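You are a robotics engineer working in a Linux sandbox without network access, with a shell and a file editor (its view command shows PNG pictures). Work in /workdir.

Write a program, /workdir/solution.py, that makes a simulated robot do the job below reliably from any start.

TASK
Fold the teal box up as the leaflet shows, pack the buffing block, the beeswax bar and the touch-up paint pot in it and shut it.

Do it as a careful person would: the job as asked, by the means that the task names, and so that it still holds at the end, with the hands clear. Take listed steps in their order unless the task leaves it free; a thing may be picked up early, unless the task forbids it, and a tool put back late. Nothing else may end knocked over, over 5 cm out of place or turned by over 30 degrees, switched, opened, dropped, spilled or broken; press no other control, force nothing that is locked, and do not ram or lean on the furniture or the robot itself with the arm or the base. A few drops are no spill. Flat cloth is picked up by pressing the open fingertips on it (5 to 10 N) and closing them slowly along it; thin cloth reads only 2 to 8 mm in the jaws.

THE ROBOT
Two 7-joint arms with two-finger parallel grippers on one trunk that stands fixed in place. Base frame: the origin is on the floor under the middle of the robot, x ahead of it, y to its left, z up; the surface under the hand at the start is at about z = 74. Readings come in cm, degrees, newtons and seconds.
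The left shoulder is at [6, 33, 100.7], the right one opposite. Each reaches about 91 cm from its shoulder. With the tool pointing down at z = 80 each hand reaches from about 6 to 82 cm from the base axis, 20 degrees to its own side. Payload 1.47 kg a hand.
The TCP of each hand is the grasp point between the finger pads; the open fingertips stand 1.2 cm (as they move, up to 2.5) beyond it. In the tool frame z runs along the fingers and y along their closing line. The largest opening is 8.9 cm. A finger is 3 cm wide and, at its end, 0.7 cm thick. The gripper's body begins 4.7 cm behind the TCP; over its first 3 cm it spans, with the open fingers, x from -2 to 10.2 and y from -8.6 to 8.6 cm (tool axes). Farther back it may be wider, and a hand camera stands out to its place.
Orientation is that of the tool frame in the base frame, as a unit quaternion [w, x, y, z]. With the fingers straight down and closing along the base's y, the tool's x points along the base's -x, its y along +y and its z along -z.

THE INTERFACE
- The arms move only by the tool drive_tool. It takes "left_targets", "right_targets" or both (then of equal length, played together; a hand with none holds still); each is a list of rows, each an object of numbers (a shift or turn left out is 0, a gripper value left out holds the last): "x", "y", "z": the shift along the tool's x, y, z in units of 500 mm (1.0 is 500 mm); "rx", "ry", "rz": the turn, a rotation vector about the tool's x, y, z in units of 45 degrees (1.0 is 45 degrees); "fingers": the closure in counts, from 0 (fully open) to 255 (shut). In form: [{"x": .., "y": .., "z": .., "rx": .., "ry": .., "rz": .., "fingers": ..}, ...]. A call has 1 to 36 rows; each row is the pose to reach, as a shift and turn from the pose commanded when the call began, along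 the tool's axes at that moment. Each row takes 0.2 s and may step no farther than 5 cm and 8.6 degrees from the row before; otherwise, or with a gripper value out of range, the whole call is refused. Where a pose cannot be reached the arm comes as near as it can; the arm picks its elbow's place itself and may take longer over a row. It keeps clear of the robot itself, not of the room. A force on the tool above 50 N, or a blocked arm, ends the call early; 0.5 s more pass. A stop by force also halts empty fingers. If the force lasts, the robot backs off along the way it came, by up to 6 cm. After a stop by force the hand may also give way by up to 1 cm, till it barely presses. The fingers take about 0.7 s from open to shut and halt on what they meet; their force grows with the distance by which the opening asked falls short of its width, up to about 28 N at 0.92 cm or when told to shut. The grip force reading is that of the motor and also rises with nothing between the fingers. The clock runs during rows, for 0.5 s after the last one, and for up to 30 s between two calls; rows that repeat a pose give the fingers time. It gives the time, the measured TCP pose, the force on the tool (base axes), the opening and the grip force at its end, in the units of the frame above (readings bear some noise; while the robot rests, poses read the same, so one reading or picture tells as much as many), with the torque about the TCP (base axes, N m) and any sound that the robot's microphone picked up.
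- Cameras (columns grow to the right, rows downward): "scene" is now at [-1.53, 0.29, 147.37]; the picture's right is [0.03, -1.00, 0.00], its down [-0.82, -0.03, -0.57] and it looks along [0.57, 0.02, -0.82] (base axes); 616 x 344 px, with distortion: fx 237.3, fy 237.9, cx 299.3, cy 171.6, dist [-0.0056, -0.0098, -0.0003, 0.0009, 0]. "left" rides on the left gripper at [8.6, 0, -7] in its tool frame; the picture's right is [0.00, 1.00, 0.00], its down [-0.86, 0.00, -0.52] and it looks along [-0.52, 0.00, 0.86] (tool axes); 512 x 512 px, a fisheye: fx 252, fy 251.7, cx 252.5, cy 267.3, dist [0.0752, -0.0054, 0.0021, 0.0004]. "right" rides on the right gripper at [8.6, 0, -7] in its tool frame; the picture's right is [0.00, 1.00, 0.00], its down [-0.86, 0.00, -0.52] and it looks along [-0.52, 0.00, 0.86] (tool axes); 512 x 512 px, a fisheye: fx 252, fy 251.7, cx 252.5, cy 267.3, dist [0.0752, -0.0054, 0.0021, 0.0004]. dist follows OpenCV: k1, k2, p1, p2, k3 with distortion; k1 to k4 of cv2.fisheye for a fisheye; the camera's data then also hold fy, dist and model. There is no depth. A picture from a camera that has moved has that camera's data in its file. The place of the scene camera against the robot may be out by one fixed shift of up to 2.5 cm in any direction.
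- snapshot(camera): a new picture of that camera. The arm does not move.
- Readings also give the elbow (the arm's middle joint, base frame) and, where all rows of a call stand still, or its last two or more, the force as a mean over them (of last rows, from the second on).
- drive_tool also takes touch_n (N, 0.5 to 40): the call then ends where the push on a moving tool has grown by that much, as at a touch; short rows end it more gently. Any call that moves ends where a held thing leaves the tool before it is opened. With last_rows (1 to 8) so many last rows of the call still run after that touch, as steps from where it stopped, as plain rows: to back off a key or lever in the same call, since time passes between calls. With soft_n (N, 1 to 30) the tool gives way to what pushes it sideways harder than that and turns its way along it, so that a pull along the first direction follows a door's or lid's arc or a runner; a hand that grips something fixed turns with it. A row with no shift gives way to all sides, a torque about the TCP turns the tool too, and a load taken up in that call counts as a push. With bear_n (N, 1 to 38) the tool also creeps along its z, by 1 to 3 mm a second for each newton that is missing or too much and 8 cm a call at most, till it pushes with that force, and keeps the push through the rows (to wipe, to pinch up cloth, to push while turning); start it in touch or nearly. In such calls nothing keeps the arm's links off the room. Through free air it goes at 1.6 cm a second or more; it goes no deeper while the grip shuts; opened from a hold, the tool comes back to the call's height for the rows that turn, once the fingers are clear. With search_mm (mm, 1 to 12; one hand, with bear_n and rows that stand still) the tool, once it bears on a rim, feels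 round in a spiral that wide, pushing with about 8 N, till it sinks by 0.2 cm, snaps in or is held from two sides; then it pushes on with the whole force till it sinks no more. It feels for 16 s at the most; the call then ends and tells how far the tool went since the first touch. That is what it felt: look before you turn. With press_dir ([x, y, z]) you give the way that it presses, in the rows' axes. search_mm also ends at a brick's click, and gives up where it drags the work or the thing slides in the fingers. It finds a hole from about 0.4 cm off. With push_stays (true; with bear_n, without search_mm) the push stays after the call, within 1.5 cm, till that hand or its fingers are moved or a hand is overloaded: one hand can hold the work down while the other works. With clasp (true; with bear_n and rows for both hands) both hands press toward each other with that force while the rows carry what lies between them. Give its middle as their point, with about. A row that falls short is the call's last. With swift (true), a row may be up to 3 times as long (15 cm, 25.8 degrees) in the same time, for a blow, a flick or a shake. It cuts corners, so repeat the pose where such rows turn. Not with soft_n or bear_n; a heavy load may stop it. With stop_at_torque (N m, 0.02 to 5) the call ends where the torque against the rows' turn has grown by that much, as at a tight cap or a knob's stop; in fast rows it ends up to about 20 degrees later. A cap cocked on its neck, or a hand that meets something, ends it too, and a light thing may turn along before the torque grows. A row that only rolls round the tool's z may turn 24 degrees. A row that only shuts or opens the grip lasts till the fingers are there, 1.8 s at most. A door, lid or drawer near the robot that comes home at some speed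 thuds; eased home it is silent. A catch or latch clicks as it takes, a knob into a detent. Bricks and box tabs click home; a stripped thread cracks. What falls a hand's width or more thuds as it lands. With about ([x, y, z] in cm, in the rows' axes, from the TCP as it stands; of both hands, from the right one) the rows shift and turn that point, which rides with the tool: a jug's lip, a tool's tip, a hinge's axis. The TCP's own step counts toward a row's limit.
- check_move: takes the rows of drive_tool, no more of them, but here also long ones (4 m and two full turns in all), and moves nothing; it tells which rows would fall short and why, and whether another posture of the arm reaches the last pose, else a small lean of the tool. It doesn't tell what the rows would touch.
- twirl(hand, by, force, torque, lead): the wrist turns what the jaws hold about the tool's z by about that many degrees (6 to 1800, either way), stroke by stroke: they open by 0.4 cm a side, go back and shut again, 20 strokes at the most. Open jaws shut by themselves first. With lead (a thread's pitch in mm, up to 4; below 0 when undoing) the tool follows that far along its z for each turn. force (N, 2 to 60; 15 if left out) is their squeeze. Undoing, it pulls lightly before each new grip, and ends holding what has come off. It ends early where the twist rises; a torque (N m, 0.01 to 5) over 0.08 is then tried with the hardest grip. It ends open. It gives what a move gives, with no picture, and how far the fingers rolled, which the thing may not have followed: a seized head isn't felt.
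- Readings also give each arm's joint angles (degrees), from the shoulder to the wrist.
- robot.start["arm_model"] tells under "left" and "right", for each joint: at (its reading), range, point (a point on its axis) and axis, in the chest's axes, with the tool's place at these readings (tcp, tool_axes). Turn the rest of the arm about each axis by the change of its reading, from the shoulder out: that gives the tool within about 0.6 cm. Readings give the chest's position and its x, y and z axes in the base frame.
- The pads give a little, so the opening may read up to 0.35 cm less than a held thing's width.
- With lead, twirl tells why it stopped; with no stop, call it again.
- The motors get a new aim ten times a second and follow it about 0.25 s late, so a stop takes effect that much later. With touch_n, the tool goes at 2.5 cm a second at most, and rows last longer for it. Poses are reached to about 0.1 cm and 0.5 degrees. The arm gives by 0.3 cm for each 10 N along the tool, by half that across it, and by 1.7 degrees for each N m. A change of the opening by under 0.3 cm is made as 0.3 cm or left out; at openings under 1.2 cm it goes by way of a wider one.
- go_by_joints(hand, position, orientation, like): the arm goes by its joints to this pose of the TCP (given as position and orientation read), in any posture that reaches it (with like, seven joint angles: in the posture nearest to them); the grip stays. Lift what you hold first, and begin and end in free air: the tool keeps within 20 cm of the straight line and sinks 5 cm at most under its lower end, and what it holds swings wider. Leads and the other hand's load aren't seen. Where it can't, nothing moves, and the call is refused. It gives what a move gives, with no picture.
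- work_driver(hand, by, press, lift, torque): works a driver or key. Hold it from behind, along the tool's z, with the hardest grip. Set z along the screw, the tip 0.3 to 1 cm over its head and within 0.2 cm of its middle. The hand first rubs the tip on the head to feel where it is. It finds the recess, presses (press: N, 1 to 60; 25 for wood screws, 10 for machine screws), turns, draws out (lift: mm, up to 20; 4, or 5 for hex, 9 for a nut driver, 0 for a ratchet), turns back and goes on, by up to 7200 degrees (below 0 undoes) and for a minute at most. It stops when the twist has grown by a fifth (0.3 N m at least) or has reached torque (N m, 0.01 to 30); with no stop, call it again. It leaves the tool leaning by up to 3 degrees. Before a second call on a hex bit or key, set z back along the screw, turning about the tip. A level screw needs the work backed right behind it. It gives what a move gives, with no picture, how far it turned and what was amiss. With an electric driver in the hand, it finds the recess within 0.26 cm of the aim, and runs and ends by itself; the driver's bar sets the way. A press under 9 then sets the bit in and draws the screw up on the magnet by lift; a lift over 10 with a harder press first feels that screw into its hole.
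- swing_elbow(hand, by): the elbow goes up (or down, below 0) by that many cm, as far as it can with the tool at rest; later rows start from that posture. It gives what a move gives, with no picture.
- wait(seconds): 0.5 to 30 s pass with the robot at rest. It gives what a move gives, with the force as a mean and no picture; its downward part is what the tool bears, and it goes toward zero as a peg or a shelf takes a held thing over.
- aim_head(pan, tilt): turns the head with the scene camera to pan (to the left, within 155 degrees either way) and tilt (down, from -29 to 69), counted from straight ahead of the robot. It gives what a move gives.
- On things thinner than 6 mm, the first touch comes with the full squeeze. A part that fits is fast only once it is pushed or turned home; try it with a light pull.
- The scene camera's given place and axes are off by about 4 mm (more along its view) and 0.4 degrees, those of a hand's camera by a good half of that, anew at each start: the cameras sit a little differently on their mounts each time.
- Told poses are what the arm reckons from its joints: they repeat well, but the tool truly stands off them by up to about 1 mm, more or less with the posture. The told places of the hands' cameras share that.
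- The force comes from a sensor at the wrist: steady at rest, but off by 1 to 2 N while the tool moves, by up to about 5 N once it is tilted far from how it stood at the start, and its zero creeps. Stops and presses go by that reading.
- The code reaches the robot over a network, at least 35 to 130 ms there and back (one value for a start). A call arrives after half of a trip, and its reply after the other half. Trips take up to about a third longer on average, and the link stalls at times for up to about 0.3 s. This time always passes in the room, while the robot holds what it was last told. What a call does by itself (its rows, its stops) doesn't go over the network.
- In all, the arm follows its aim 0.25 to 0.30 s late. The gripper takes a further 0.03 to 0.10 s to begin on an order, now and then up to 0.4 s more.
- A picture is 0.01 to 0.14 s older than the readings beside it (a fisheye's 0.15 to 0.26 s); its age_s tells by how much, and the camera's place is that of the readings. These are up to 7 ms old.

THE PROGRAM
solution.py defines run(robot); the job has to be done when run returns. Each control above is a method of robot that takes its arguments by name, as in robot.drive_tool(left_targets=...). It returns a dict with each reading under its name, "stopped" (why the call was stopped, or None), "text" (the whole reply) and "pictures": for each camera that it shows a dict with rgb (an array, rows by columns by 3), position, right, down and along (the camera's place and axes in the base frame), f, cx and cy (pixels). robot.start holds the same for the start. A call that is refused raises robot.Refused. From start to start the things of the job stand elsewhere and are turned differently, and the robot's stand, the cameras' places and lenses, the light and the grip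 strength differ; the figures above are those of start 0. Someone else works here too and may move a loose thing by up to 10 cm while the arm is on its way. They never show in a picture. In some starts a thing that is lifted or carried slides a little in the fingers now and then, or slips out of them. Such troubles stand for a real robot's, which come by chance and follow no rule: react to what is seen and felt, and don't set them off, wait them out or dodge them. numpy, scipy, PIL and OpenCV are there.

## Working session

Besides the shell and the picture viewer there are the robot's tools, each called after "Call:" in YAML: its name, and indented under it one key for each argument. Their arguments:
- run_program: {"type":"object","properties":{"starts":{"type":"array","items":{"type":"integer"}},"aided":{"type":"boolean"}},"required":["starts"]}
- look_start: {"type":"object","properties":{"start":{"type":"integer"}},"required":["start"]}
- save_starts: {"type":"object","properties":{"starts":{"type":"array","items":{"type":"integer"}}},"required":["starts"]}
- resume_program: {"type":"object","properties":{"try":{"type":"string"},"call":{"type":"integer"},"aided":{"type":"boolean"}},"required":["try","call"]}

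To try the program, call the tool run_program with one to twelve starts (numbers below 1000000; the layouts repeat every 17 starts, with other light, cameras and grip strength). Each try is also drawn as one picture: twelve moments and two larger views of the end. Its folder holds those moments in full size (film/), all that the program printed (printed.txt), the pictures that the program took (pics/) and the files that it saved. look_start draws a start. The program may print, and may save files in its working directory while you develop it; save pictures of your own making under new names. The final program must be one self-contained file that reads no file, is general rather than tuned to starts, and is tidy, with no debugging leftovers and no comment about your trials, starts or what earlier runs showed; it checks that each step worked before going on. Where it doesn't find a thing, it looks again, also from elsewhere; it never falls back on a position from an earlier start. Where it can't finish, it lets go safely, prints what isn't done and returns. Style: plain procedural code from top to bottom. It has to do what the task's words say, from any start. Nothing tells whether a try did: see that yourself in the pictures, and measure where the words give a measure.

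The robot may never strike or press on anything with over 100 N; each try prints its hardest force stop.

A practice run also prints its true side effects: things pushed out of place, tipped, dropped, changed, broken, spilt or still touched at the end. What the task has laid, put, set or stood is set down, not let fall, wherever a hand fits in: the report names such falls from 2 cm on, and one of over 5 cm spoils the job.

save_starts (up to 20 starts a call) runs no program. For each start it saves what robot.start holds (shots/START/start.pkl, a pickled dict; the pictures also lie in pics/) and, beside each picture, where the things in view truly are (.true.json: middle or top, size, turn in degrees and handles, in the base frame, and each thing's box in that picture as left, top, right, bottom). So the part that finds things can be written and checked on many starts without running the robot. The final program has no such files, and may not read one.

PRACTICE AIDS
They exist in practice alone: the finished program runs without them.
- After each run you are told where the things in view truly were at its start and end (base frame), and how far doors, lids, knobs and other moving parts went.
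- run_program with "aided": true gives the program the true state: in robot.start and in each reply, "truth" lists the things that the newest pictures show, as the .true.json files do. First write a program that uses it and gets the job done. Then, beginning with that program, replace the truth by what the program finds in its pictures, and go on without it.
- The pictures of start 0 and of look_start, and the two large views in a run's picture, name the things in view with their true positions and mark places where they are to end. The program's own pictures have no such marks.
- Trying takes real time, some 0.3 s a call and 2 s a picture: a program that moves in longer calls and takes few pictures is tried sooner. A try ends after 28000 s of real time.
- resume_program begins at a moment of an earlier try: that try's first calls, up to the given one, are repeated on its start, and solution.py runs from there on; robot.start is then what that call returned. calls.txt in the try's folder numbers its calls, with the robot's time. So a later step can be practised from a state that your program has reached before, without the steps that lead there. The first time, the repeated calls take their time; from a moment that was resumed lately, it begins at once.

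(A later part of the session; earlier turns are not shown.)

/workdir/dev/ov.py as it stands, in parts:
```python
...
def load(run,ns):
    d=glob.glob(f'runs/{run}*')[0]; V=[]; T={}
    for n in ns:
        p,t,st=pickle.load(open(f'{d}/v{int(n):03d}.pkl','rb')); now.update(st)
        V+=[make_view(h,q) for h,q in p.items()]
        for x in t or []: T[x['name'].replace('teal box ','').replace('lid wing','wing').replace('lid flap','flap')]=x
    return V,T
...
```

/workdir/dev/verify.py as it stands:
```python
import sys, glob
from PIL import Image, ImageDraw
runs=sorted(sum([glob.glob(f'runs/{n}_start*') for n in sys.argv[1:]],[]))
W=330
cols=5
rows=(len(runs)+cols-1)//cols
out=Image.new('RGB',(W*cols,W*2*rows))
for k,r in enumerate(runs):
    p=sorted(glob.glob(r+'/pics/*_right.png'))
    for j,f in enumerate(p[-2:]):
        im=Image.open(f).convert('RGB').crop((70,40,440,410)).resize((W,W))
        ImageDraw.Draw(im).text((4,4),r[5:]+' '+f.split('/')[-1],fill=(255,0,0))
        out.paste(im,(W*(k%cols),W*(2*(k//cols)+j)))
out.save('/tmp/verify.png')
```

View /tmp/verify.png

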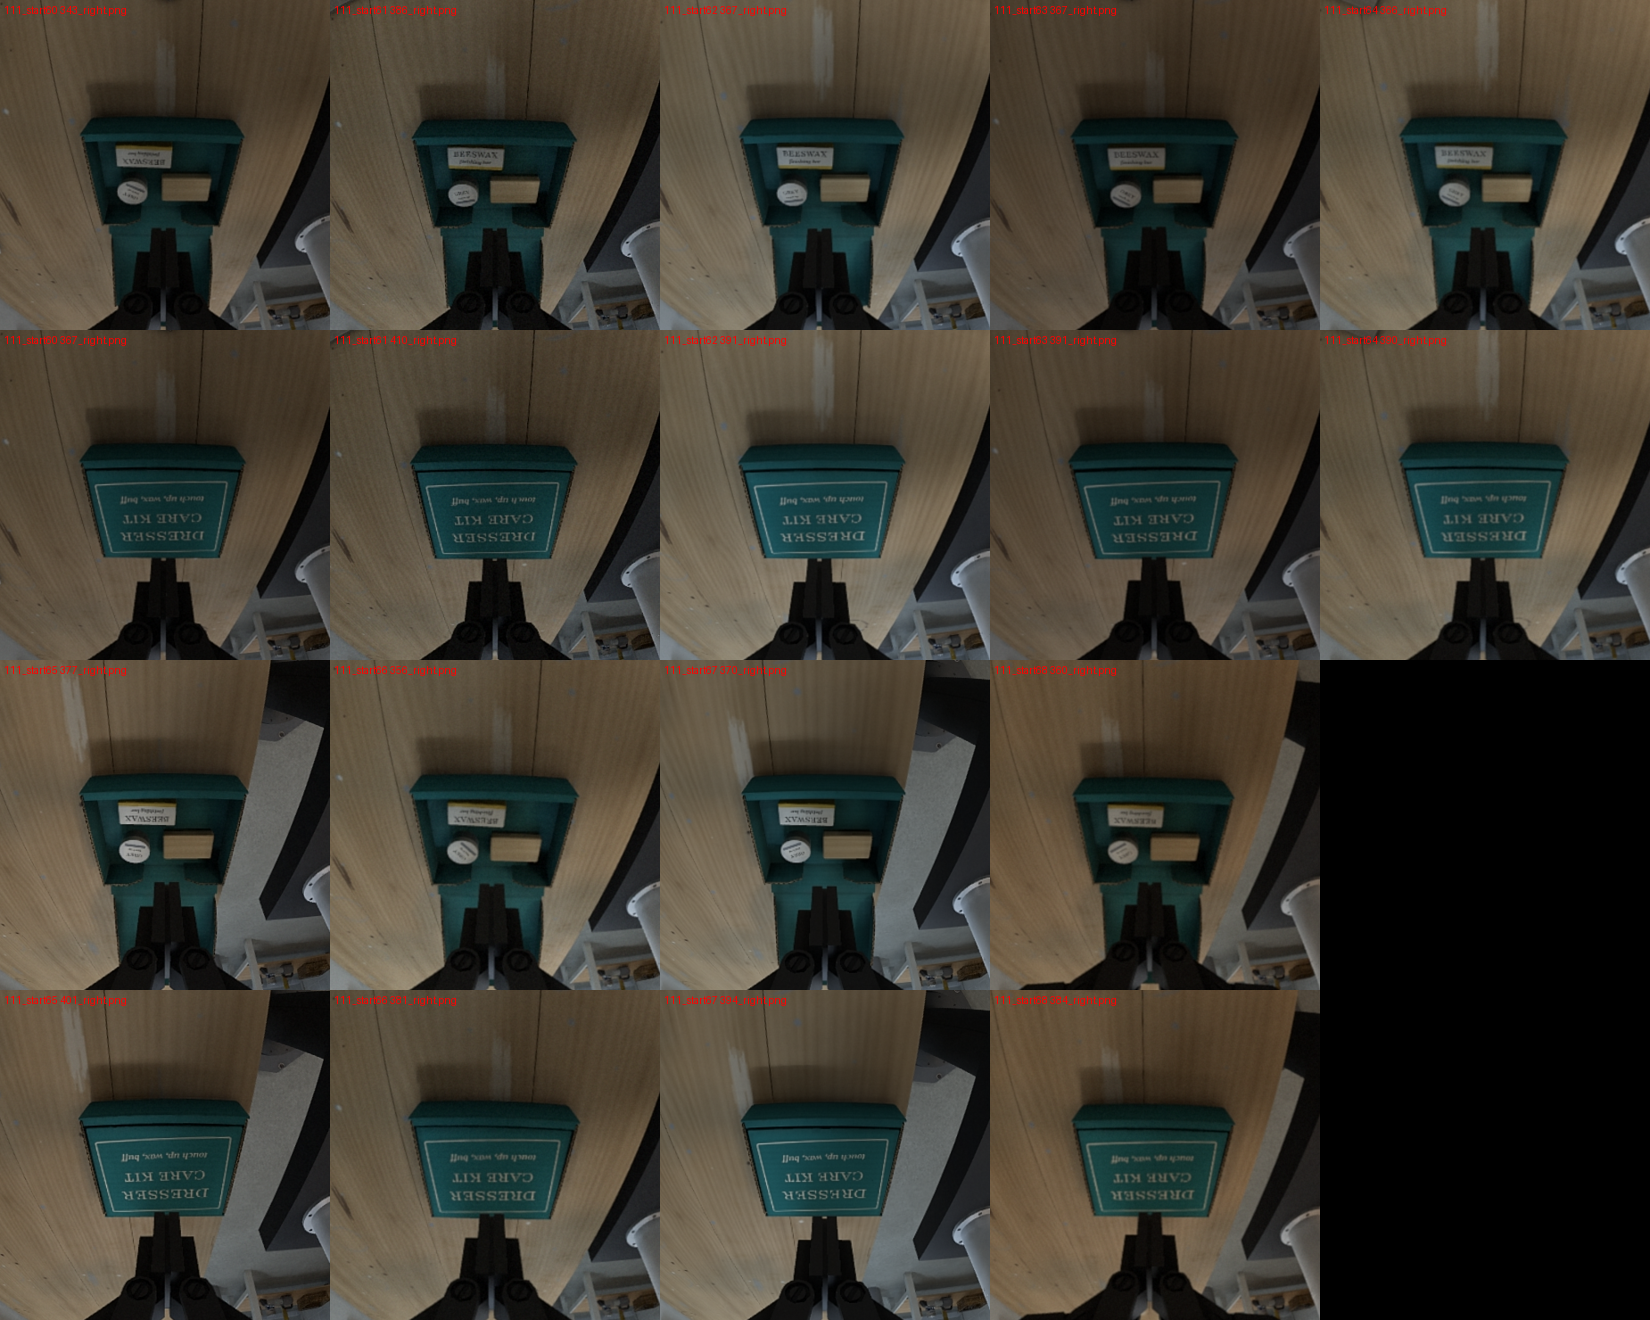

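```bash
cd /workdir && for s in 61 67 65; do echo == $s; ls runs/111_start$s/pics | grep png | tail -22 | tr '\n' ' '; echo; done; sed -n '262,325p' runs/111_start61/calls.txt | cut -c1-170
```

```text
== 61
277_right.png 288_left.png 289_right.png 309_left.png 310_right.png 323_left.png 324_right.png 327_right.png 339_left.png 340_right.png 343_right.png 354_left.png 355_right.png 359_right.png 366_left.png 367_right.png 370_right.png 373_right.png 385_left.png 386_right.png 409_left.png 410_right.png 
== 67
261_right.png 272_left.png 273_right.png 292_left.png 293_right.png 306_left.png 307_right.png 311_right.png 322_left.png 323_right.png 327_right.png 334_left.png 335_right.png 338_right.png 341_right.png 353_left.png 354_right.png 357_right.png 369_left.png 370_right.png 393_left.png 394_right.png 
== 65
265_right.png 276_left.png 277_right.png 298_left.png 299_right.png 312_left.png 313_right.png 316_right.png 328_left.png 329_right.png 332_right.png 344_left.png 345_right.png 348_right.png 357_left.png 358_right.png 361_right.png 364_right.png 376_left.png 377_right.png 400_left.png 401_right.png 
262 574.2 s drive_tool
263 575.2 s wait
264 578.0 s drive_tool
265 579.9 s drive_tool
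266 583.2 s drive_tool
267 584.2 s wait
268 584.3 s snapshot
269 584.4 s snapshot
270 588.9 s drive_tool
271 590.5 s drive_tool
272 594.7 s drive_tool
273 598.9 s drive_tool
274 602.5 s wait
275 604.6 s drive_tool
276 606.6 s drive_tool
277 608.3 s drive_tool
278 609.9 s drive_tool
279 613.5 s drive_tool
280 614.5 s wait
281 614.6 s snapshot
282 614.7 s snapshot
283 618.3 s go_by_joints
284 619.7 s drive_tool
285 619.9 s snapshot
286 623.6 s drive_tool
287 627.2 s drive_tool
288 629.6 s drive_tool
289 635.2 s drive_tool
290 637.9 s drive_tool
291 639.3 s drive_tool
292 640.7 s drive_tool
293 641.7 s drive_tool
294 644.9 s drive_tool
295 645.9 s wait
296 646.0 s snapshot
297 646.1 s snapshot
298 649.8 s go_by_joints
299 651.2 s drive_tool
300 651.3 s snapshot
301 654.8 s drive_tool
302 658.4 s drive_tool
303 660.8 s drive_tool
304 665.6 s drive_tool
305 668.5 s drive_tool
306 669.9 s drive_tool
307 671.3 s drive_tool
308 672.3 s drive_tool
309 675.5 s drive_tool
310 676.6 s wait
311 676.6 s snapshot
312 676.7 s snapshot
313 680.4 s go_by_joints
314 681.8 s drive_tool
315 681.9 s snapshot
316 683.7 s drive_tool
317 687.4 s drive_tool
318 690.0 s drive_tool
319 691.8 s drive_tool
320 695.0 s drive_tool
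321 696.0 s wait
322 696.1 s snapshot
323 696.2 s snapshot
324 700.0 s go_by_joints
325 701.3 s drive_tool
```

Call:
run_program:
  starts: [69,70,71,72,73,74,75,76]

```text
start 69: the program ran to its end; ended at 773 s after 344 calls; force stops 0; side effects: none; picture: runs/112_start69/film.png
truly, at the start (base frame, cm): teal box middle [53.4, 17.2, 74.1], turned -27.0 degrees; buffing block middle [58.2, -13.3, 75.9], turned 140.0 degrees; teal box inside top [53.5, 17.3, 74.3], turned -27.0 degrees; beeswax bar middle [53.6, -19.9, 75.9], turned 151.0 degrees; touch-up paint pot middle [49.0, -26.4, 76.1], turned 145.0 degrees; teal box front wall middle [48.9, 8.5, 74.1], turned to -0.0 degrees (shut 90.0, open 0.0); teal box wall top middle [47.6, 6.0, 74.1], turned to -0.0 degrees (shut 90.0, open 0.0); teal box left front ear middle [39.0, 13.4, 74.1], turned to -0.0 degrees (shut 90.0, open 0.0); teal box inner wall middle [46.4, 3.6, 74.1], turned to 0.0 degrees (shut 90.0, open 0.0); teal box left side middle [43.6, 22.3, 74.1], turned to 0.0 degrees (shut 90.0, open 0.0); teal box right front ear middle [58.6, 3.2, 74.1], turned to -0.0 degrees (shut 90.0, open 0.0); teal box right side middle [63.2, 12.1, 74.1], turned to 0.0 degrees (shut 90.0, open 0.0); small goods board middle [53.6, -19.9, 74.4], turned 145.0 degrees; teal box back wall middle [58.0, 25.9, 74.1], turned to -0.0 degrees (shut 90.0, open 0.0); teal box left back ear middle [48.1, 30.9, 74.1], turned to 0.0 degrees (shut 90.0, open 0.0); teal box right back ear middle [67.7, 20.8, 74.1], turned to 0.0 degrees (shut 90.0, open 0.0)
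truly, at the end (base frame, cm): teal box wall top middle [40.2, 8.7, 79.0], turned to 82.8 degrees (shut 90.0, open 0.0); teal box lid middle [40.3, 16.5, 78.8], turned to 93.4 degrees (shut 90.0, open 0.0); teal box lid flap middle [40.2, 9.6, 76.8], turned to 86.3 degrees (shut 90.0, open 0.0); teal box inner wall middle [40.2, 9.1, 76.7], turned to 96.2 degrees (shut 90.0, open 0.0); teal box front wall middle [40.2, 8.4, 76.6], turned to 89.4 degrees (shut 90.0, open 0.0); teal box left lid wing middle [32.2, 16.3, 77.0], turned to 93.2 degrees (shut 90.0, open 0.0); teal box right side middle [48.9, 15.8, 76.6], turned to 90.9 degrees (shut 90.0, open 0.0); teal box left side middle [31.6, 15.9, 76.6], turned to 90.1 degrees (shut 90.0, open 0.0); teal box back wall middle [40.3, 23.3, 76.6], turned to 87.5 degrees (shut 90.0, open 0.0); small goods board middle [53.6, -19.9, 74.4], turned 145.0 degrees
truly, parts that move: teal box front wall turns from 90 (shut) to 0 (open) degrees: -0 at the start, -0 to 90.6 on the way, 89.4 at the end; teal box wall top turns from 90 (shut) to 0 (open) degrees: -0 at the start, -0 to 98.4 on the way, 82.8 at the end; teal box left front ear turns from 90 (shut) to 0 (open) degrees: -0 at the start, -42.2 to 171.2 on the way, 89.6 at the end; teal box inner wall turns from 90 (shut) to 0 (open) degrees: 0 at the start, 0 to 100.5 on the way, 96.2 at the end; teal box left side turns from 90 (shut) to 0 (open) degrees: 0 at the start, 0 to 149.9 on the way, 90.1 at the end; teal box right front ear turns from 90 (shut) to 0 (open) degrees: -0 at the start, -48.4 to 168.6 on the way, 89.6 at the end; teal box right side turns from 90 (shut) to 0 (open) degrees: 0 at the start, -0.1 to 151.6 on the way, 90.9 at the end; teal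 box back wall turns from 90 (shut) to 0 (open) degrees: -0 at the start, -0.6 to 90.6 on the way, 87.5 at the end
The box is folded, packed and shut.

start 70: the program ran to its end; ended at 764 s after 346 calls; force stops 0; side effects: none; picture: runs/112_start70/film.png
truly, at the start (base frame, cm): teal box middle [46.1, 13.7, 74.1], turned 19.0 degrees; buffing block middle [50.9, -14.7, 75.9], turned -95.0 degrees; teal box inside top [46.1, 13.8, 74.3], turned 19.0 degrees; beeswax bar middle [58.9, -14.8, 75.9], turned -84.0 degrees; touch-up paint pot middle [66.9, -14.8, 76.1], turned -90.0 degrees; teal box left side middle [35.6, 10.1, 74.1], turned to 0.0 degrees (shut 90.0, open 0.0); teal box back wall middle [43.0, 23.0, 74.1], turned to -0.0 degrees (shut 90.0, open 0.0); teal box front wall middle [49.3, 4.3, 74.1], turned to -0.0 degrees (shut 90.0, open 0.0); teal box right side middle [56.6, 17.2, 74.1], turned to 0.0 degrees (shut 90.0, open 0.0); teal box wall top middle [50.2, 1.8, 74.1], turned to -0.0 degrees (shut 90.0, open 0.0); teal box left back ear middle [32.5, 19.4, 74.1], turned to 0.0 degrees (shut 90.0, open 0.0); teal box left front ear middle [38.9, 0.7, 74.1], turned to -0.0 degrees (shut 90.0, open 0.0); teal box inner wall middle [51.0, -0.8, 74.1], turned to 0.0 degrees (shut 90.0, open 0.0); teal box right back ear middle [53.5, 26.5, 74.1], turned to 0.0 degrees (shut 90.0, open 0.0); teal box right front ear middle [59.8, 7.7, 74.1], turned to -0.0 degrees (shut 90.0, open 0.0); small goods board middle [58.9, -14.8, 74.4], turned -90.0 degrees
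truly, at the end (base frame, cm): teal box wall top middle [39.9, 8.1, 79.0], turned to 82.6 degrees (shut 90.0, open 0.0); teal box lid middle [39.9, 15.9, 78.9], turned to 93.1 degrees (shut 90.0, open 0.0); teal box lid flap middle [39.9, 8.9, 76.8], turned to 86.6 degrees (shut 90.0, open 0.0); teal box inner wall middle [39.9, 8.4, 76.7], turned to 96.4 degrees (shut 90.0, open 0.0); teal box front wall middle [39.9, 7.7, 76.6], turned to 89.4 degrees (shut 90.0, open 0.0); teal box left lid wing middle [31.8, 15.5, 77.0], turned to 93.7 degrees (shut 90.0, open 0.0); teal box left side middle [31.2, 15.1, 76.6], turned to 89.8 degrees (shut 90.0, open 0.0); teal box right side middle [48.5, 15.3, 76.6], turned to 89.3 degrees (shut 90.0, open 0.0); teal box back wall middle [39.8, 22.7, 76.6], turned to 87.6 degrees (shut 90.0, open 0.0); small goods board middle [58.9, -14.8, 74.4], turned -90.0 degrees
truly, parts that move: teal box left side turns from 90 (shut) to 0 (open) degrees: 0 at the start, -0.1 to 149.5 on the way, 89.8 at the end; teal box back wall turns from 90 (shut) to 0 (open) degrees: -0 at the start, -0.2 to 90.6 on the way, 87.6 at the end; teal box front wall turns from 90 (shut) to 0 (open) degrees: -0 at the start, -0 to 90.5 on the way, 89.4 at the end; teal box right side turns from 90 (shut) to 0 (open) degrees: 0 at the start, -0.1 to 146.8 on the way, 89.3 at the end; teal box wall top turns from 90 (shut) to 0 (open) degrees: -0 at the start, -0 to 98.2 on the way, 82.6 at the end; teal box left back ear turns from 90 (shut) to 0 (open) degrees: 0 at the start, -40.4 to 172 on the way, 89.4 at the end; teal box left front ear turns from 90 (shut) to 0 (open) degrees: -0 at the start, -40.5 to 167.3 on the way, 89.6 at the end; teal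 box inner wall turns from 90 (shut) to 0 (open) degrees: 0 at the start, -0.1 to 108.9 on the way, 96.4 at the end
The box is folded, packed and shut.

start 71: the program ran to its end; ended at 748 s after 338 calls; force stops 0; side effects: none; picture: runs/112_start71/film.png
truly, at the start (base frame, cm): teal box middle [53.0, 18.4, 74.1], turned -86.0 degrees; buffing block middle [67.5, -8.2, 75.9], turned 83.0 degrees; teal box inside top [53.1, 18.4, 74.3], turned -86.0 degrees; beeswax bar middle [59.6, -7.8, 75.9], turned 94.0 degrees; touch-up paint pot middle [51.6, -7.5, 76.1], turned 88.0 degrees; teal box front wall middle [43.2, 17.7, 74.1], turned to -0.0 degrees (shut 90.0, open 0.0); teal box wall top middle [40.4, 17.6, 74.1], turned to -0.0 degrees (shut 90.0, open 0.0); teal box inner wall middle [37.7, 17.4, 74.1], turned to 0.0 degrees (shut 90.0, open 0.0); teal box left front ear middle [42.3, 28.8, 74.1], turned to -0.0 degrees (shut 90.0, open 0.0); teal box right front ear middle [43.7, 6.7, 74.1], turned to -0.0 degrees (shut 90.0, open 0.0); teal box left side middle [52.3, 29.4, 74.1], turned to 0.0 degrees (shut 90.0, open 0.0); teal box right side middle [53.7, 7.3, 74.1], turned to 0.0 degrees (shut 90.0, open 0.0); small goods board middle [59.6, -7.8, 74.4], turned 88.0 degrees; teal box back wall middle [62.8, 19.0, 74.1], turned to -0.0 degrees (shut 90.0, open 0.0); teal box left back ear middle [62.0, 30.0, 74.1], turned to 0.0 degrees (shut 90.0, open 0.0); teal box right back ear middle [63.4, 8.0, 74.1], turned to 0.0 degrees (shut 90.0, open 0.0)
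truly, at the end (base frame, cm): teal box wall top middle [39.8, 11.9, 79.0], turned to 83.6 degrees (shut 90.0, open 0.0); teal box lid middle [39.8, 19.7, 78.8], turned to 93.5 degrees (shut 90.0, open 0.0); teal box lid flap middle [39.8, 12.8, 76.7], turned to 86.2 degrees (shut 90.0, open 0.0); teal box inner wall middle [39.8, 12.3, 76.7], turned to 95.5 degrees (shut 90.0, open 0.0); teal box front wall middle [39.8, 11.6, 76.6], turned to 89.4 degrees (shut 90.0, open 0.0); teal box left lid wing middle [31.7, 19.5, 77.0], turned to 93.7 degrees (shut 90.0, open 0.0); teal box right side middle [48.4, 19.0, 76.6], turned to 89.4 degrees (shut 90.0, open 0.0); teal box left side middle [31.2, 19.0, 76.6], turned to 90.8 degrees (shut 90.0, open 0.0); teal box back wall middle [39.8, 26.5, 76.6], turned to 87.5 degrees (shut 90.0, open 0.0); small goods board middle [59.6, -7.8, 74.4], turned 88.0 degrees
truly, parts that move: teal box front wall turns from 90 (shut) to 0 (open) degrees: -0 at the start, -0 to 90.5 on the way, 89.4 at the end; teal box wall top turns from 90 (shut) to 0 (open) degrees: -0 at the start, -0 to 98.5 on the way, 83.6 at the end; teal box inner wall turns from 90 (shut) to 0 (open) degrees: 0 at the start, 0 to 107.7 on the way, 95.5 at the end; teal box left front ear turns from 90 (shut) to 0 (open) degrees: -0 at the start, -47.9 to 169.6 on the way, 89.6 at the end; teal box right front ear turns from 90 (shut) to 0 (open) degrees: -0 at the start, -30.2 to 170.6 on the way, 89.6 at the end; teal box left side turns from 90 (shut) to 0 (open) degrees: 0 at the start, -0.1 to 151.4 on the way, 90.8 at the end; teal box right side turns from 90 (shut) to 0 (open) degrees: 0 at the start, -0.1 to 147.2 on the way, 89.4 at the end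; teal box back wall turns from 90 (shut) to 0 (open) degrees: -0 at the start, -0.2 to 90.6 on the way, 87.5 at the end
The box is folded, packed and shut.

start 72: the program ran to its end; ended at 713 s after 332 calls; force stops 0; side effects: none; picture: runs/112_start72/film.png
truly, at the start (base frame, cm): teal box middle [40.2, 15.8, 74.1], turned -82.0 degrees; buffing block middle [58.2, -22.8, 75.9], turned 28.0 degrees; teal box inside top [40.3, 15.8, 74.3], turned -82.0 degrees; beeswax bar middle [53.9, -16.1, 75.9], turned 39.0 degrees; touch-up paint pot middle [49.6, -9.3, 76.1], turned 33.0 degrees; teal box back wall middle [49.9, 17.1, 74.1], turned to -0.0 degrees (shut 90.0, open 0.0); teal box right side middle [41.7, 4.8, 74.1], turned to 0.0 degrees (shut 90.0, open 0.0); teal box left side middle [38.6, 26.7, 74.1], turned to 0.0 degrees (shut 90.0, open 0.0); teal box right back ear middle [51.4, 6.2, 74.1], turned to 0.0 degrees (shut 90.0, open 0.0); teal box left back ear middle [48.3, 28.1, 74.1], turned to 0.0 degrees (shut 90.0, open 0.0); teal box front wall middle [30.4, 14.4, 74.1], turned to -0.0 degrees (shut 90.0, open 0.0); teal box wall top middle [27.7, 14.0, 74.1], turned to -0.0 degrees (shut 90.0, open 0.0); teal box lid middle [59.1, 18.4, 74.1], turned to 0.0 degrees (shut 90.0, open 0.0); teal box right front ear middle [31.8, 3.4, 74.1], turned to -0.0 degrees (shut 90.0, open 0.0); teal box left front ear middle [28.7, 25.3, 74.1], turned to -0.0 degrees (shut 90.0, open 0.0); teal box inner wall middle [25.0, 13.6, 74.1], turned to 0.0 degrees (shut 90.0, open 0.0)
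truly, at the end (base frame, cm): teal box wall top middle [39.9, 10.3, 79.0], turned to 84.0 degrees (shut 90.0, open 0.0); teal box lid middle [39.9, 18.1, 78.9], turned to 92.8 degrees (shut 90.0, open 0.0); teal box lid flap middle [39.9, 11.2, 76.9], turned to 86.8 degrees (shut 90.0, open 0.0); teal box inner wall middle [39.9, 10.7, 76.7], turned to 95.1 degrees (shut 90.0, open 0.0); teal box front wall middle [39.9, 10.0, 76.6], turned to 89.4 degrees (shut 90.0, open 0.0); teal box left lid wing middle [31.8, 17.8, 77.1], turned to 93.2 degrees (shut 90.0, open 0.0); teal box left side middle [31.3, 17.4, 76.6], turned to 90.1 degrees (shut 90.0, open 0.0); teal box right side middle [48.6, 17.5, 76.6], turned to 90.1 degrees (shut 90.0, open 0.0); teal box back wall middle [39.9, 25.0, 76.6], turned to 87.4 degrees (shut 90.0, open 0.0); small goods board middle [53.9, -16.1, 74.4], turned 33.0 degrees
truly, parts that move: teal box back wall turns from 90 (shut) to 0 (open) degrees: -0 at the start, -0.2 to 90.5 on the way, 87.4 at the end; teal box right side turns from 90 (shut) to 0 (open) degrees: 0 at the start, 0 to 150.3 on the way, 90.1 at the end; teal box left side turns from 90 (shut) to 0 (open) degrees: 0 at the start, 0 to 150.4 on the way, 90.1 at the end; teal box right back ear turns from 90 (shut) to 0 (open) degrees: 0 at the start, -43.6 to 172 on the way, 89.4 at the end; teal box left back ear turns from 90 (shut) to 0 (open) degrees: 0 at the start, -43.8 to 172 on the way, 89.4 at the end; teal box front wall turns from 90 (shut) to 0 (open) degrees: -0 at the start, -0 to 90.5 on the way, 89.4 at the end; teal box wall top turns from 90 (shut) to 0 (open) degrees: -0 at the start, -0 to 98.4 on the way, 84 at the end; teal box lid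 turns from 90 (shut) to 0 (open) degrees: 0 at the start, -11.5 to 92.8 on the way, 92.8 at the end
The box is folded, packed and shut.

start 73: the program ran to its end; ended at 682 s after 323 calls; force stops 0; side effects: none; picture: runs/112_start73/film.png
truly, at the start (base frame, cm): teal box middle [51.9, 8.8, 74.1], turned -82.0 degrees; buffing block middle [55.2, -26.8, 75.9], turned -26.0 degrees; teal box inside top [52.0, 8.9, 74.3], turned -82.0 degrees; beeswax bar middle [58.0, -19.4, 75.9], turned -15.0 degrees; touch-up paint pot middle [60.8, -11.9, 76.1], turned -21.0 degrees; teal box left front ear middle [40.4, 18.4, 74.1], turned to -0.0 degrees (shut 90.0, open 0.0); small goods board middle [58.0, -19.4, 74.4], turned -21.0 degrees; teal box left side middle [50.3, 19.8, 74.1], turned to 0.0 degrees (shut 90.0, open 0.0); teal box front wall middle [42.1, 7.5, 74.1], turned to -0.0 degrees (shut 90.0, open 0.0); teal box wall top middle [39.4, 7.1, 74.1], turned to -0.0 degrees (shut 90.0, open 0.0); teal box inner wall middle [36.7, 6.7, 74.1], turned to 0.0 degrees (shut 90.0, open 0.0); teal box right front ear middle [43.5, -3.5, 74.1], turned to -0.0 degrees (shut 90.0, open 0.0); teal box left back ear middle [60.0, 21.1, 74.1], turned to 0.0 degrees (shut 90.0, open 0.0); teal box right side middle [53.4, -2.1, 74.1], turned to 0.0 degrees (shut 90.0, open 0.0); teal box back wall middle [61.6, 10.2, 74.1], turned to -0.0 degrees (shut 90.0, open 0.0); teal box right back ear middle [63.1, -0.8, 74.1], turned to 0.0 degrees (shut 90.0, open 0.0)
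truly, at the end (base frame, cm): teal box wall top middle [40.3, 8.3, 79.0], turned to 83.8 degrees (shut 90.0, open 0.0); teal box lid middle [40.4, 16.1, 78.9], turned to 92.9 degrees (shut 90.0, open 0.0); teal box lid flap middle [40.3, 9.1, 76.9], turned to 86.7 degrees (shut 90.0, open 0.0); teal box inner wall middle [40.3, 8.6, 76.7], turned to 95.2 degrees (shut 90.0, open 0.0); teal box front wall middle [40.3, 7.9, 76.6], turned to 89.4 degrees (shut 90.0, open 0.0); teal box left lid wing middle [32.2, 15.9, 77.1], turned to 91.7 degrees (shut 90.0, open 0.0); teal box left side middle [31.7, 15.5, 76.6], turned to 89.8 degrees (shut 90.0, open 0.0); teal box right side middle [49.0, 15.3, 76.6], turned to 90.4 degrees (shut 90.0, open 0.0); teal box back wall middle [40.5, 22.9, 76.6], turned to 87.4 degrees (shut 90.0, open 0.0); small goods board middle [58.0, -19.4, 74.4], turned -21.0 degrees
truly, parts that move: teal box left front ear turns from 90 (shut) to 0 (open) degrees: -0 at the start, -38 to 170.2 on the way, 89.6 at the end; teal box left side turns from 90 (shut) to 0 (open) degrees: 0 at the start, 0 to 148.9 on the way, 89.8 at the end; teal box front wall turns from 90 (shut) to 0 (open) degrees: -0 at the start, -0 to 90.5 on the way, 89.4 at the end; teal box wall top turns from 90 (shut) to 0 (open) degrees: -0 at the start, -0.7 to 98.5 on the way, 83.8 at the end; teal box inner wall turns from 90 (shut) to 0 (open) degrees: 0 at the start, -1.3 to 109 on the way, 95.2 at the end; teal box right front ear turns from 90 (shut) to 0 (open) degrees: -0 at the start, -47 to 167.5 on the way, 89.6 at the end; teal box left back ear turns from 90 (shut) to 0 (open) degrees: 0 at the start, -38 to 172 on the way, 89.4 at the end; teal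 box right side turns from 90 (shut) to 0 (open) degrees: 0 at the start, 0 to 151.2 on the way, 90.4 at the end
The box is folded, packed and shut.

start 74: the program ran to its end; ended at 691 s after 314 calls; force stops 0; side effects: none; picture: runs/112_start74/film.png
truly, at the start (base frame, cm): teal box middle [46.0, 11.5, 74.1], turned -83.0 degrees; buffing block middle [47.4, -20.7, 75.9], turned 70.0 degrees; teal box inside top [46.1, 11.6, 74.3], turned -83.0 degrees; beeswax bar middle [39.6, -18.7, 75.9], turned 81.0 degrees; touch-up paint pot middle [31.9, -16.7, 76.1], turned 75.0 degrees; teal box front wall middle [36.2, 10.3, 74.1], turned to -0.0 degrees (shut 90.0, open 0.0); teal box left side middle [44.6, 22.5, 74.1], turned to 0.0 degrees (shut 90.0, open 0.0); teal box wall top middle [33.5, 10.0, 74.1], turned to -0.0 degrees (shut 90.0, open 0.0); teal box back wall middle [55.7, 12.8, 74.1], turned to -0.0 degrees (shut 90.0, open 0.0); teal box left front ear middle [34.7, 21.3, 74.1], turned to -0.0 degrees (shut 90.0, open 0.0); teal box right side middle [47.3, 0.6, 74.1], turned to 0.0 degrees (shut 90.0, open 0.0); small goods board middle [39.6, -18.7, 74.4], turned 75.0 degrees; teal box inner wall middle [30.8, 9.6, 74.1], turned to 0.0 degrees (shut 90.0, open 0.0); teal box left back ear middle [54.3, 23.7, 74.1], turned to 0.0 degrees (shut 90.0, open 0.0); teal box right front ear middle [37.4, -0.7, 74.1], turned to -0.0 degrees (shut 90.0, open 0.0); teal box right back ear middle [57.0, 1.8, 74.1], turned to 0.0 degrees (shut 90.0, open 0.0)
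truly, at the end (base frame, cm): teal box middle [40.0, 15.8, 74.1], turned 0.0 degrees; teal box wall top middle [40.0, 8.7, 79.0], turned to 82.9 degrees (shut 90.0, open 0.0); teal box lid middle [40.0, 16.5, 78.8], turned to 93.3 degrees (shut 90.0, open 0.0); teal box lid flap middle [40.0, 9.6, 76.8], turned to 86.4 degrees (shut 90.0, open 0.0); teal box inner wall middle [40.0, 9.1, 76.7], turned to 96.2 degrees (shut 90.0, open 0.0); teal box front wall middle [40.0, 8.4, 76.6], turned to 89.4 degrees (shut 90.0, open 0.0); teal box left side middle [31.4, 15.8, 76.6], turned to 91.4 degrees (shut 90.0, open 0.0); teal box right side middle [48.6, 15.8, 76.6], turned to 90.1 degrees (shut 90.0, open 0.0); teal box back wall middle [40.0, 23.3, 76.6], turned to 87.5 degrees (shut 90.0, open 0.0); small goods board middle [39.6, -18.7, 74.4], turned 75.0 degrees
truly, parts that move: teal box front wall turns from 90 (shut) to 0 (open) degrees: -0 at the start, -0 to 90.5 on the way, 89.4 at the end; teal box left side turns from 90 (shut) to 0 (open) degrees: 0 at the start, 0 to 152.5 on the way, 91.4 at the end; teal box wall top turns from 90 (shut) to 0 (open) degrees: -0 at the start, -0 to 98.7 on the way, 82.9 at the end; teal box back wall turns from 90 (shut) to 0 (open) degrees: -0 at the start, -0.1 to 90.6 on the way, 87.5 at the end; teal box left front ear turns from 90 (shut) to 0 (open) degrees: -0 at the start, -51.8 to 169.1 on the way, 89.6 at the end; teal box right side turns from 90 (shut) to 0 (open) degrees: 0 at the start, 0 to 150.1 on the way, 90.1 at the end; teal box inner wall turns from 90 (shut) to 0 (open) degrees: 0 at the start, 0 to 101 on the way, 96.2 at the end; teal box left back ear turns from 90 (shut) to 0 (open) degrees: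 0 at the start, -51.8 to 172 on the way, 89.5 at the end
The box is folded, packed and shut.

start 75: the program ran to its end; ended at 828 s after 366 calls; force stops 0; side effects: none; picture: runs/112_start75/film.png
truly, at the start (base frame, cm): teal box middle [46.7, 4.6, 74.1], turned 87.0 degrees; buffing block middle [31.2, -17.7, 75.9], turned -140.0 degrees; teal box inside top [46.5, 4.6, 74.3], turned 87.0 degrees; beeswax bar middle [36.8, -23.4, 75.9], turned -129.0 degrees; touch-up paint pot middle [42.4, -29.1, 76.1], turned -135.0 degrees; teal box right side middle [47.3, 15.7, 74.1], turned to 0.0 degrees (shut 90.0, open 0.0); teal box right back ear middle [37.6, 16.2, 74.1], turned to 0.0 degrees (shut 90.0, open 0.0); teal box back wall middle [36.8, 5.2, 74.1], turned to -0.0 degrees (shut 90.0, open 0.0); teal box right front ear middle [57.3, 15.0, 74.1], turned to -0.0 degrees (shut 90.0, open 0.0); teal box front wall middle [56.5, 4.0, 74.1], turned to -0.0 degrees (shut 90.0, open 0.0); teal box wall top middle [59.2, 3.9, 74.1], turned to -0.0 degrees (shut 90.0, open 0.0); teal box right lid wing middle [27.9, 15.8, 74.1], turned to 0.0 degrees (shut 90.0, open 0.0); teal box lid middle [27.6, 5.7, 74.1], turned to -0.0 degrees (shut 90.0, open 0.0); teal box left side middle [46.0, -6.4, 74.1], turned to 0.0 degrees (shut 90.0, open 0.0); teal box inner wall middle [61.9, 3.7, 74.1], turned to 0.0 degrees (shut 90.0, open 0.0); teal box left back ear middle [36.2, -5.8, 74.1], turned to 0.0 degrees (shut 90.0, open 0.0)
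truly, at the end (base frame, cm): teal box wall top middle [40.1, 8.7, 79.0], turned to 85.1 degrees (shut 90.0, open 0.0); teal box lid middle [40.1, 16.5, 78.9], turned to 93.3 degrees (shut 90.0, open 0.0); teal box lid flap middle [40.1, 9.5, 76.8], turned to 86.4 degrees (shut 90.0, open 0.0); teal box inner wall middle [40.1, 9.1, 76.6], turned to 94.0 degrees (shut 90.0, open 0.0); teal box front wall middle [40.1, 8.4, 76.6], turned to 89.4 degrees (shut 90.0, open 0.0); teal box left lid wing middle [32.0, 16.3, 77.0], turned to 93.6 degrees (shut 90.0, open 0.0); teal box right side middle [48.8, 15.7, 76.6], turned to 89.9 degrees (shut 90.0, open 0.0); teal box left side middle [31.5, 15.9, 76.6], turned to 90.4 degrees (shut 90.0, open 0.0); teal box back wall middle [40.2, 23.3, 76.6], turned to 87.5 degrees (shut 90.0, open 0.0); small goods board middle [36.8, -23.4, 74.4], turned -135.0 degrees
truly, parts that move: teal box right side turns from 90 (shut) to 0 (open) degrees: 0 at the start, -0.1 to 150 on the way, 89.9 at the end; teal box right back ear turns from 90 (shut) to 0 (open) degrees: 0 at the start, -42.2 to 172 on the way, 89.4 at the end; teal box back wall turns from 90 (shut) to 0 (open) degrees: -0 at the start, -0.3 to 90.5 on the way, 87.5 at the end; teal box right front ear turns from 90 (shut) to 0 (open) degrees: -0 at the start, -42.3 to 169.9 on the way, 89.6 at the end; teal box front wall turns from 90 (shut) to 0 (open) degrees: -0 at the start, -0.1 to 90.5 on the way, 89.4 at the end; teal box wall top turns from 90 (shut) to 0 (open) degrees: -0 at the start, -0 to 98.5 on the way, 85.1 at the end; teal box right lid wing turns from 90 (shut) to 0 (open) degrees: 0 at the start, 0 to 172 on the way, 102.5 at the end;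 teal box lid turns from 90 (shut) to 0 (open) degrees: -0 at the start, -24 to 93.3 on the way, 93.3 at the end
The box is folded, packed and shut.

start 76: the program ran to its end; ended at 791 s after 347 calls; force stops 0; side effects: none; picture: runs/112_start76/film.png
truly, at the start (base frame, cm): teal box middle [49.1, 13.9, 74.1], turned 24.0 degrees; buffing block middle [29.2, -27.9, 75.9], turned -76.0 degrees; teal box inside top [49.1, 14.1, 74.3], turned 24.0 degrees; beeswax bar middle [36.7, -25.3, 75.9], turned -65.0 degrees; touch-up paint pot middle [44.3, -22.6, 76.1], turned -71.0 degrees; teal box front wall middle [53.1, 4.9, 74.1], turned to -0.0 degrees (shut 90.0, open 0.0); teal box wall top middle [54.2, 2.4, 74.1], turned to -0.0 degrees (shut 90.0, open 0.0); teal box left side middle [39.0, 9.5, 74.1], turned to 0.0 degrees (shut 90.0, open 0.0); teal box right side middle [59.3, 18.4, 74.1], turned to 0.0 degrees (shut 90.0, open 0.0); teal box back wall middle [45.2, 22.9, 74.1], turned to -0.0 degrees (shut 90.0, open 0.0); teal box left front ear middle [43.0, 0.3, 74.1], turned to -0.0 degrees (shut 90.0, open 0.0); teal box inner wall middle [55.3, -0.1, 74.1], turned to 0.0 degrees (shut 90.0, open 0.0); teal box right front ear middle [63.3, 9.2, 74.1], turned to -0.0 degrees (shut 90.0, open 0.0); small goods board middle [36.7, -25.3, 74.4], turned -71.0 degrees; teal box left back ear middle [35.1, 18.4, 74.1], turned to 0.0 degrees (shut 90.0, open 0.0); teal box right back ear middle [55.3, 27.3, 74.1], turned to 0.0 degrees (shut 90.0, open 0.0)
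truly, at the end (base frame, cm): teal box wall top middle [40.1, 8.7, 79.0], turned to 85.8 degrees (shut 90.0, open 0.0); teal box lid middle [40.1, 16.5, 78.9], turned to 92.9 degrees (shut 90.0, open 0.0); teal box lid flap middle [40.1, 9.5, 76.9], turned to 86.8 degrees (shut 90.0, open 0.0); teal box inner wall middle [40.1, 9.1, 76.6], turned to 93.3 degrees (shut 90.0, open 0.0); teal box front wall middle [40.1, 8.4, 76.6], turned to 89.4 degrees (shut 90.0, open 0.0); teal box left lid wing middle [32.0, 16.2, 77.1], turned to 93.6 degrees (shut 90.0, open 0.0); teal box left side middle [31.5, 15.8, 76.6], turned to 89.9 degrees (shut 90.0, open 0.0); teal box right side middle [48.8, 15.8, 76.6], turned to 89.5 degrees (shut 90.0, open 0.0); teal box back wall middle [40.1, 23.3, 76.6], turned to 87.4 degrees (shut 90.0, open 0.0); small goods board middle [36.7, -25.3, 74.4], turned -71.0 degrees
truly, parts that move: teal box front wall turns from 90 (shut) to 0 (open) degrees: -0 at the start, -0.1 to 90.5 on the way, 89.4 at the end; teal box wall top turns from 90 (shut) to 0 (open) degrees: -0 at the start, -0 to 98.3 on the way, 85.8 at the end; teal box left side turns from 90 (shut) to 0 (open) degrees: 0 at the start, -0.1 to 149.8 on the way, 89.9 at the end; teal box right side turns from 90 (shut) to 0 (open) degrees: 0 at the start, -0.1 to 148.3 on the way, 89.5 at the end; teal box back wall turns from 90 (shut) to 0 (open) degrees: -0 at the start, -0.2 to 90.6 on the way, 87.4 at the end; teal box left front ear turns from 90 (shut) to 0 (open) degrees: -0 at the start, -41.7 to 166.1 on the way, 89.6 at the end; teal box inner wall turns from 90 (shut) to 0 (open) degrees: 0 at the start, -1.6 to 108.5 on the way, 93.3 at the end; teal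 box right front ear turns from 90 (shut) to 0 (open) degrees: -0 at the start, -35.5 to 170.1 on the way, 89.6 at the end
The box is folded, packed and shut.
```

```bash
cd /workdir && python3 dev/verify.py 112 && python3 - <<'EOF'
from PIL import Image, ImageDraw
import json
sets={'111_start61':['359_right','370_right','373_right'],'111_start67':['327_right','338_right','341_right'],'111_start65':['348_right','358_right','361_right']}
W=420
out=Image.new('RGB',(W*3,W*3))
for r,(k,v) in enumerate(sets.items()):
    for c,n in enumerate(v):
        im=Image.open(f'runs/{k}/pics/{n}.png').convert('RGB').resize((W,W))
        j=json.load(open(f'runs/{k}/pics/{n}.json'))
        ImageDraw.Draw(im).text((4,4),f"{k} {n} {j.get('position')}",fill=(255,0,0))
        out.paste(im,(W*c,W*r))
out.save('/tmp/events.png')
EOF
cmp solution.py dev/solution_111.py && echo same
```

```text
same
```

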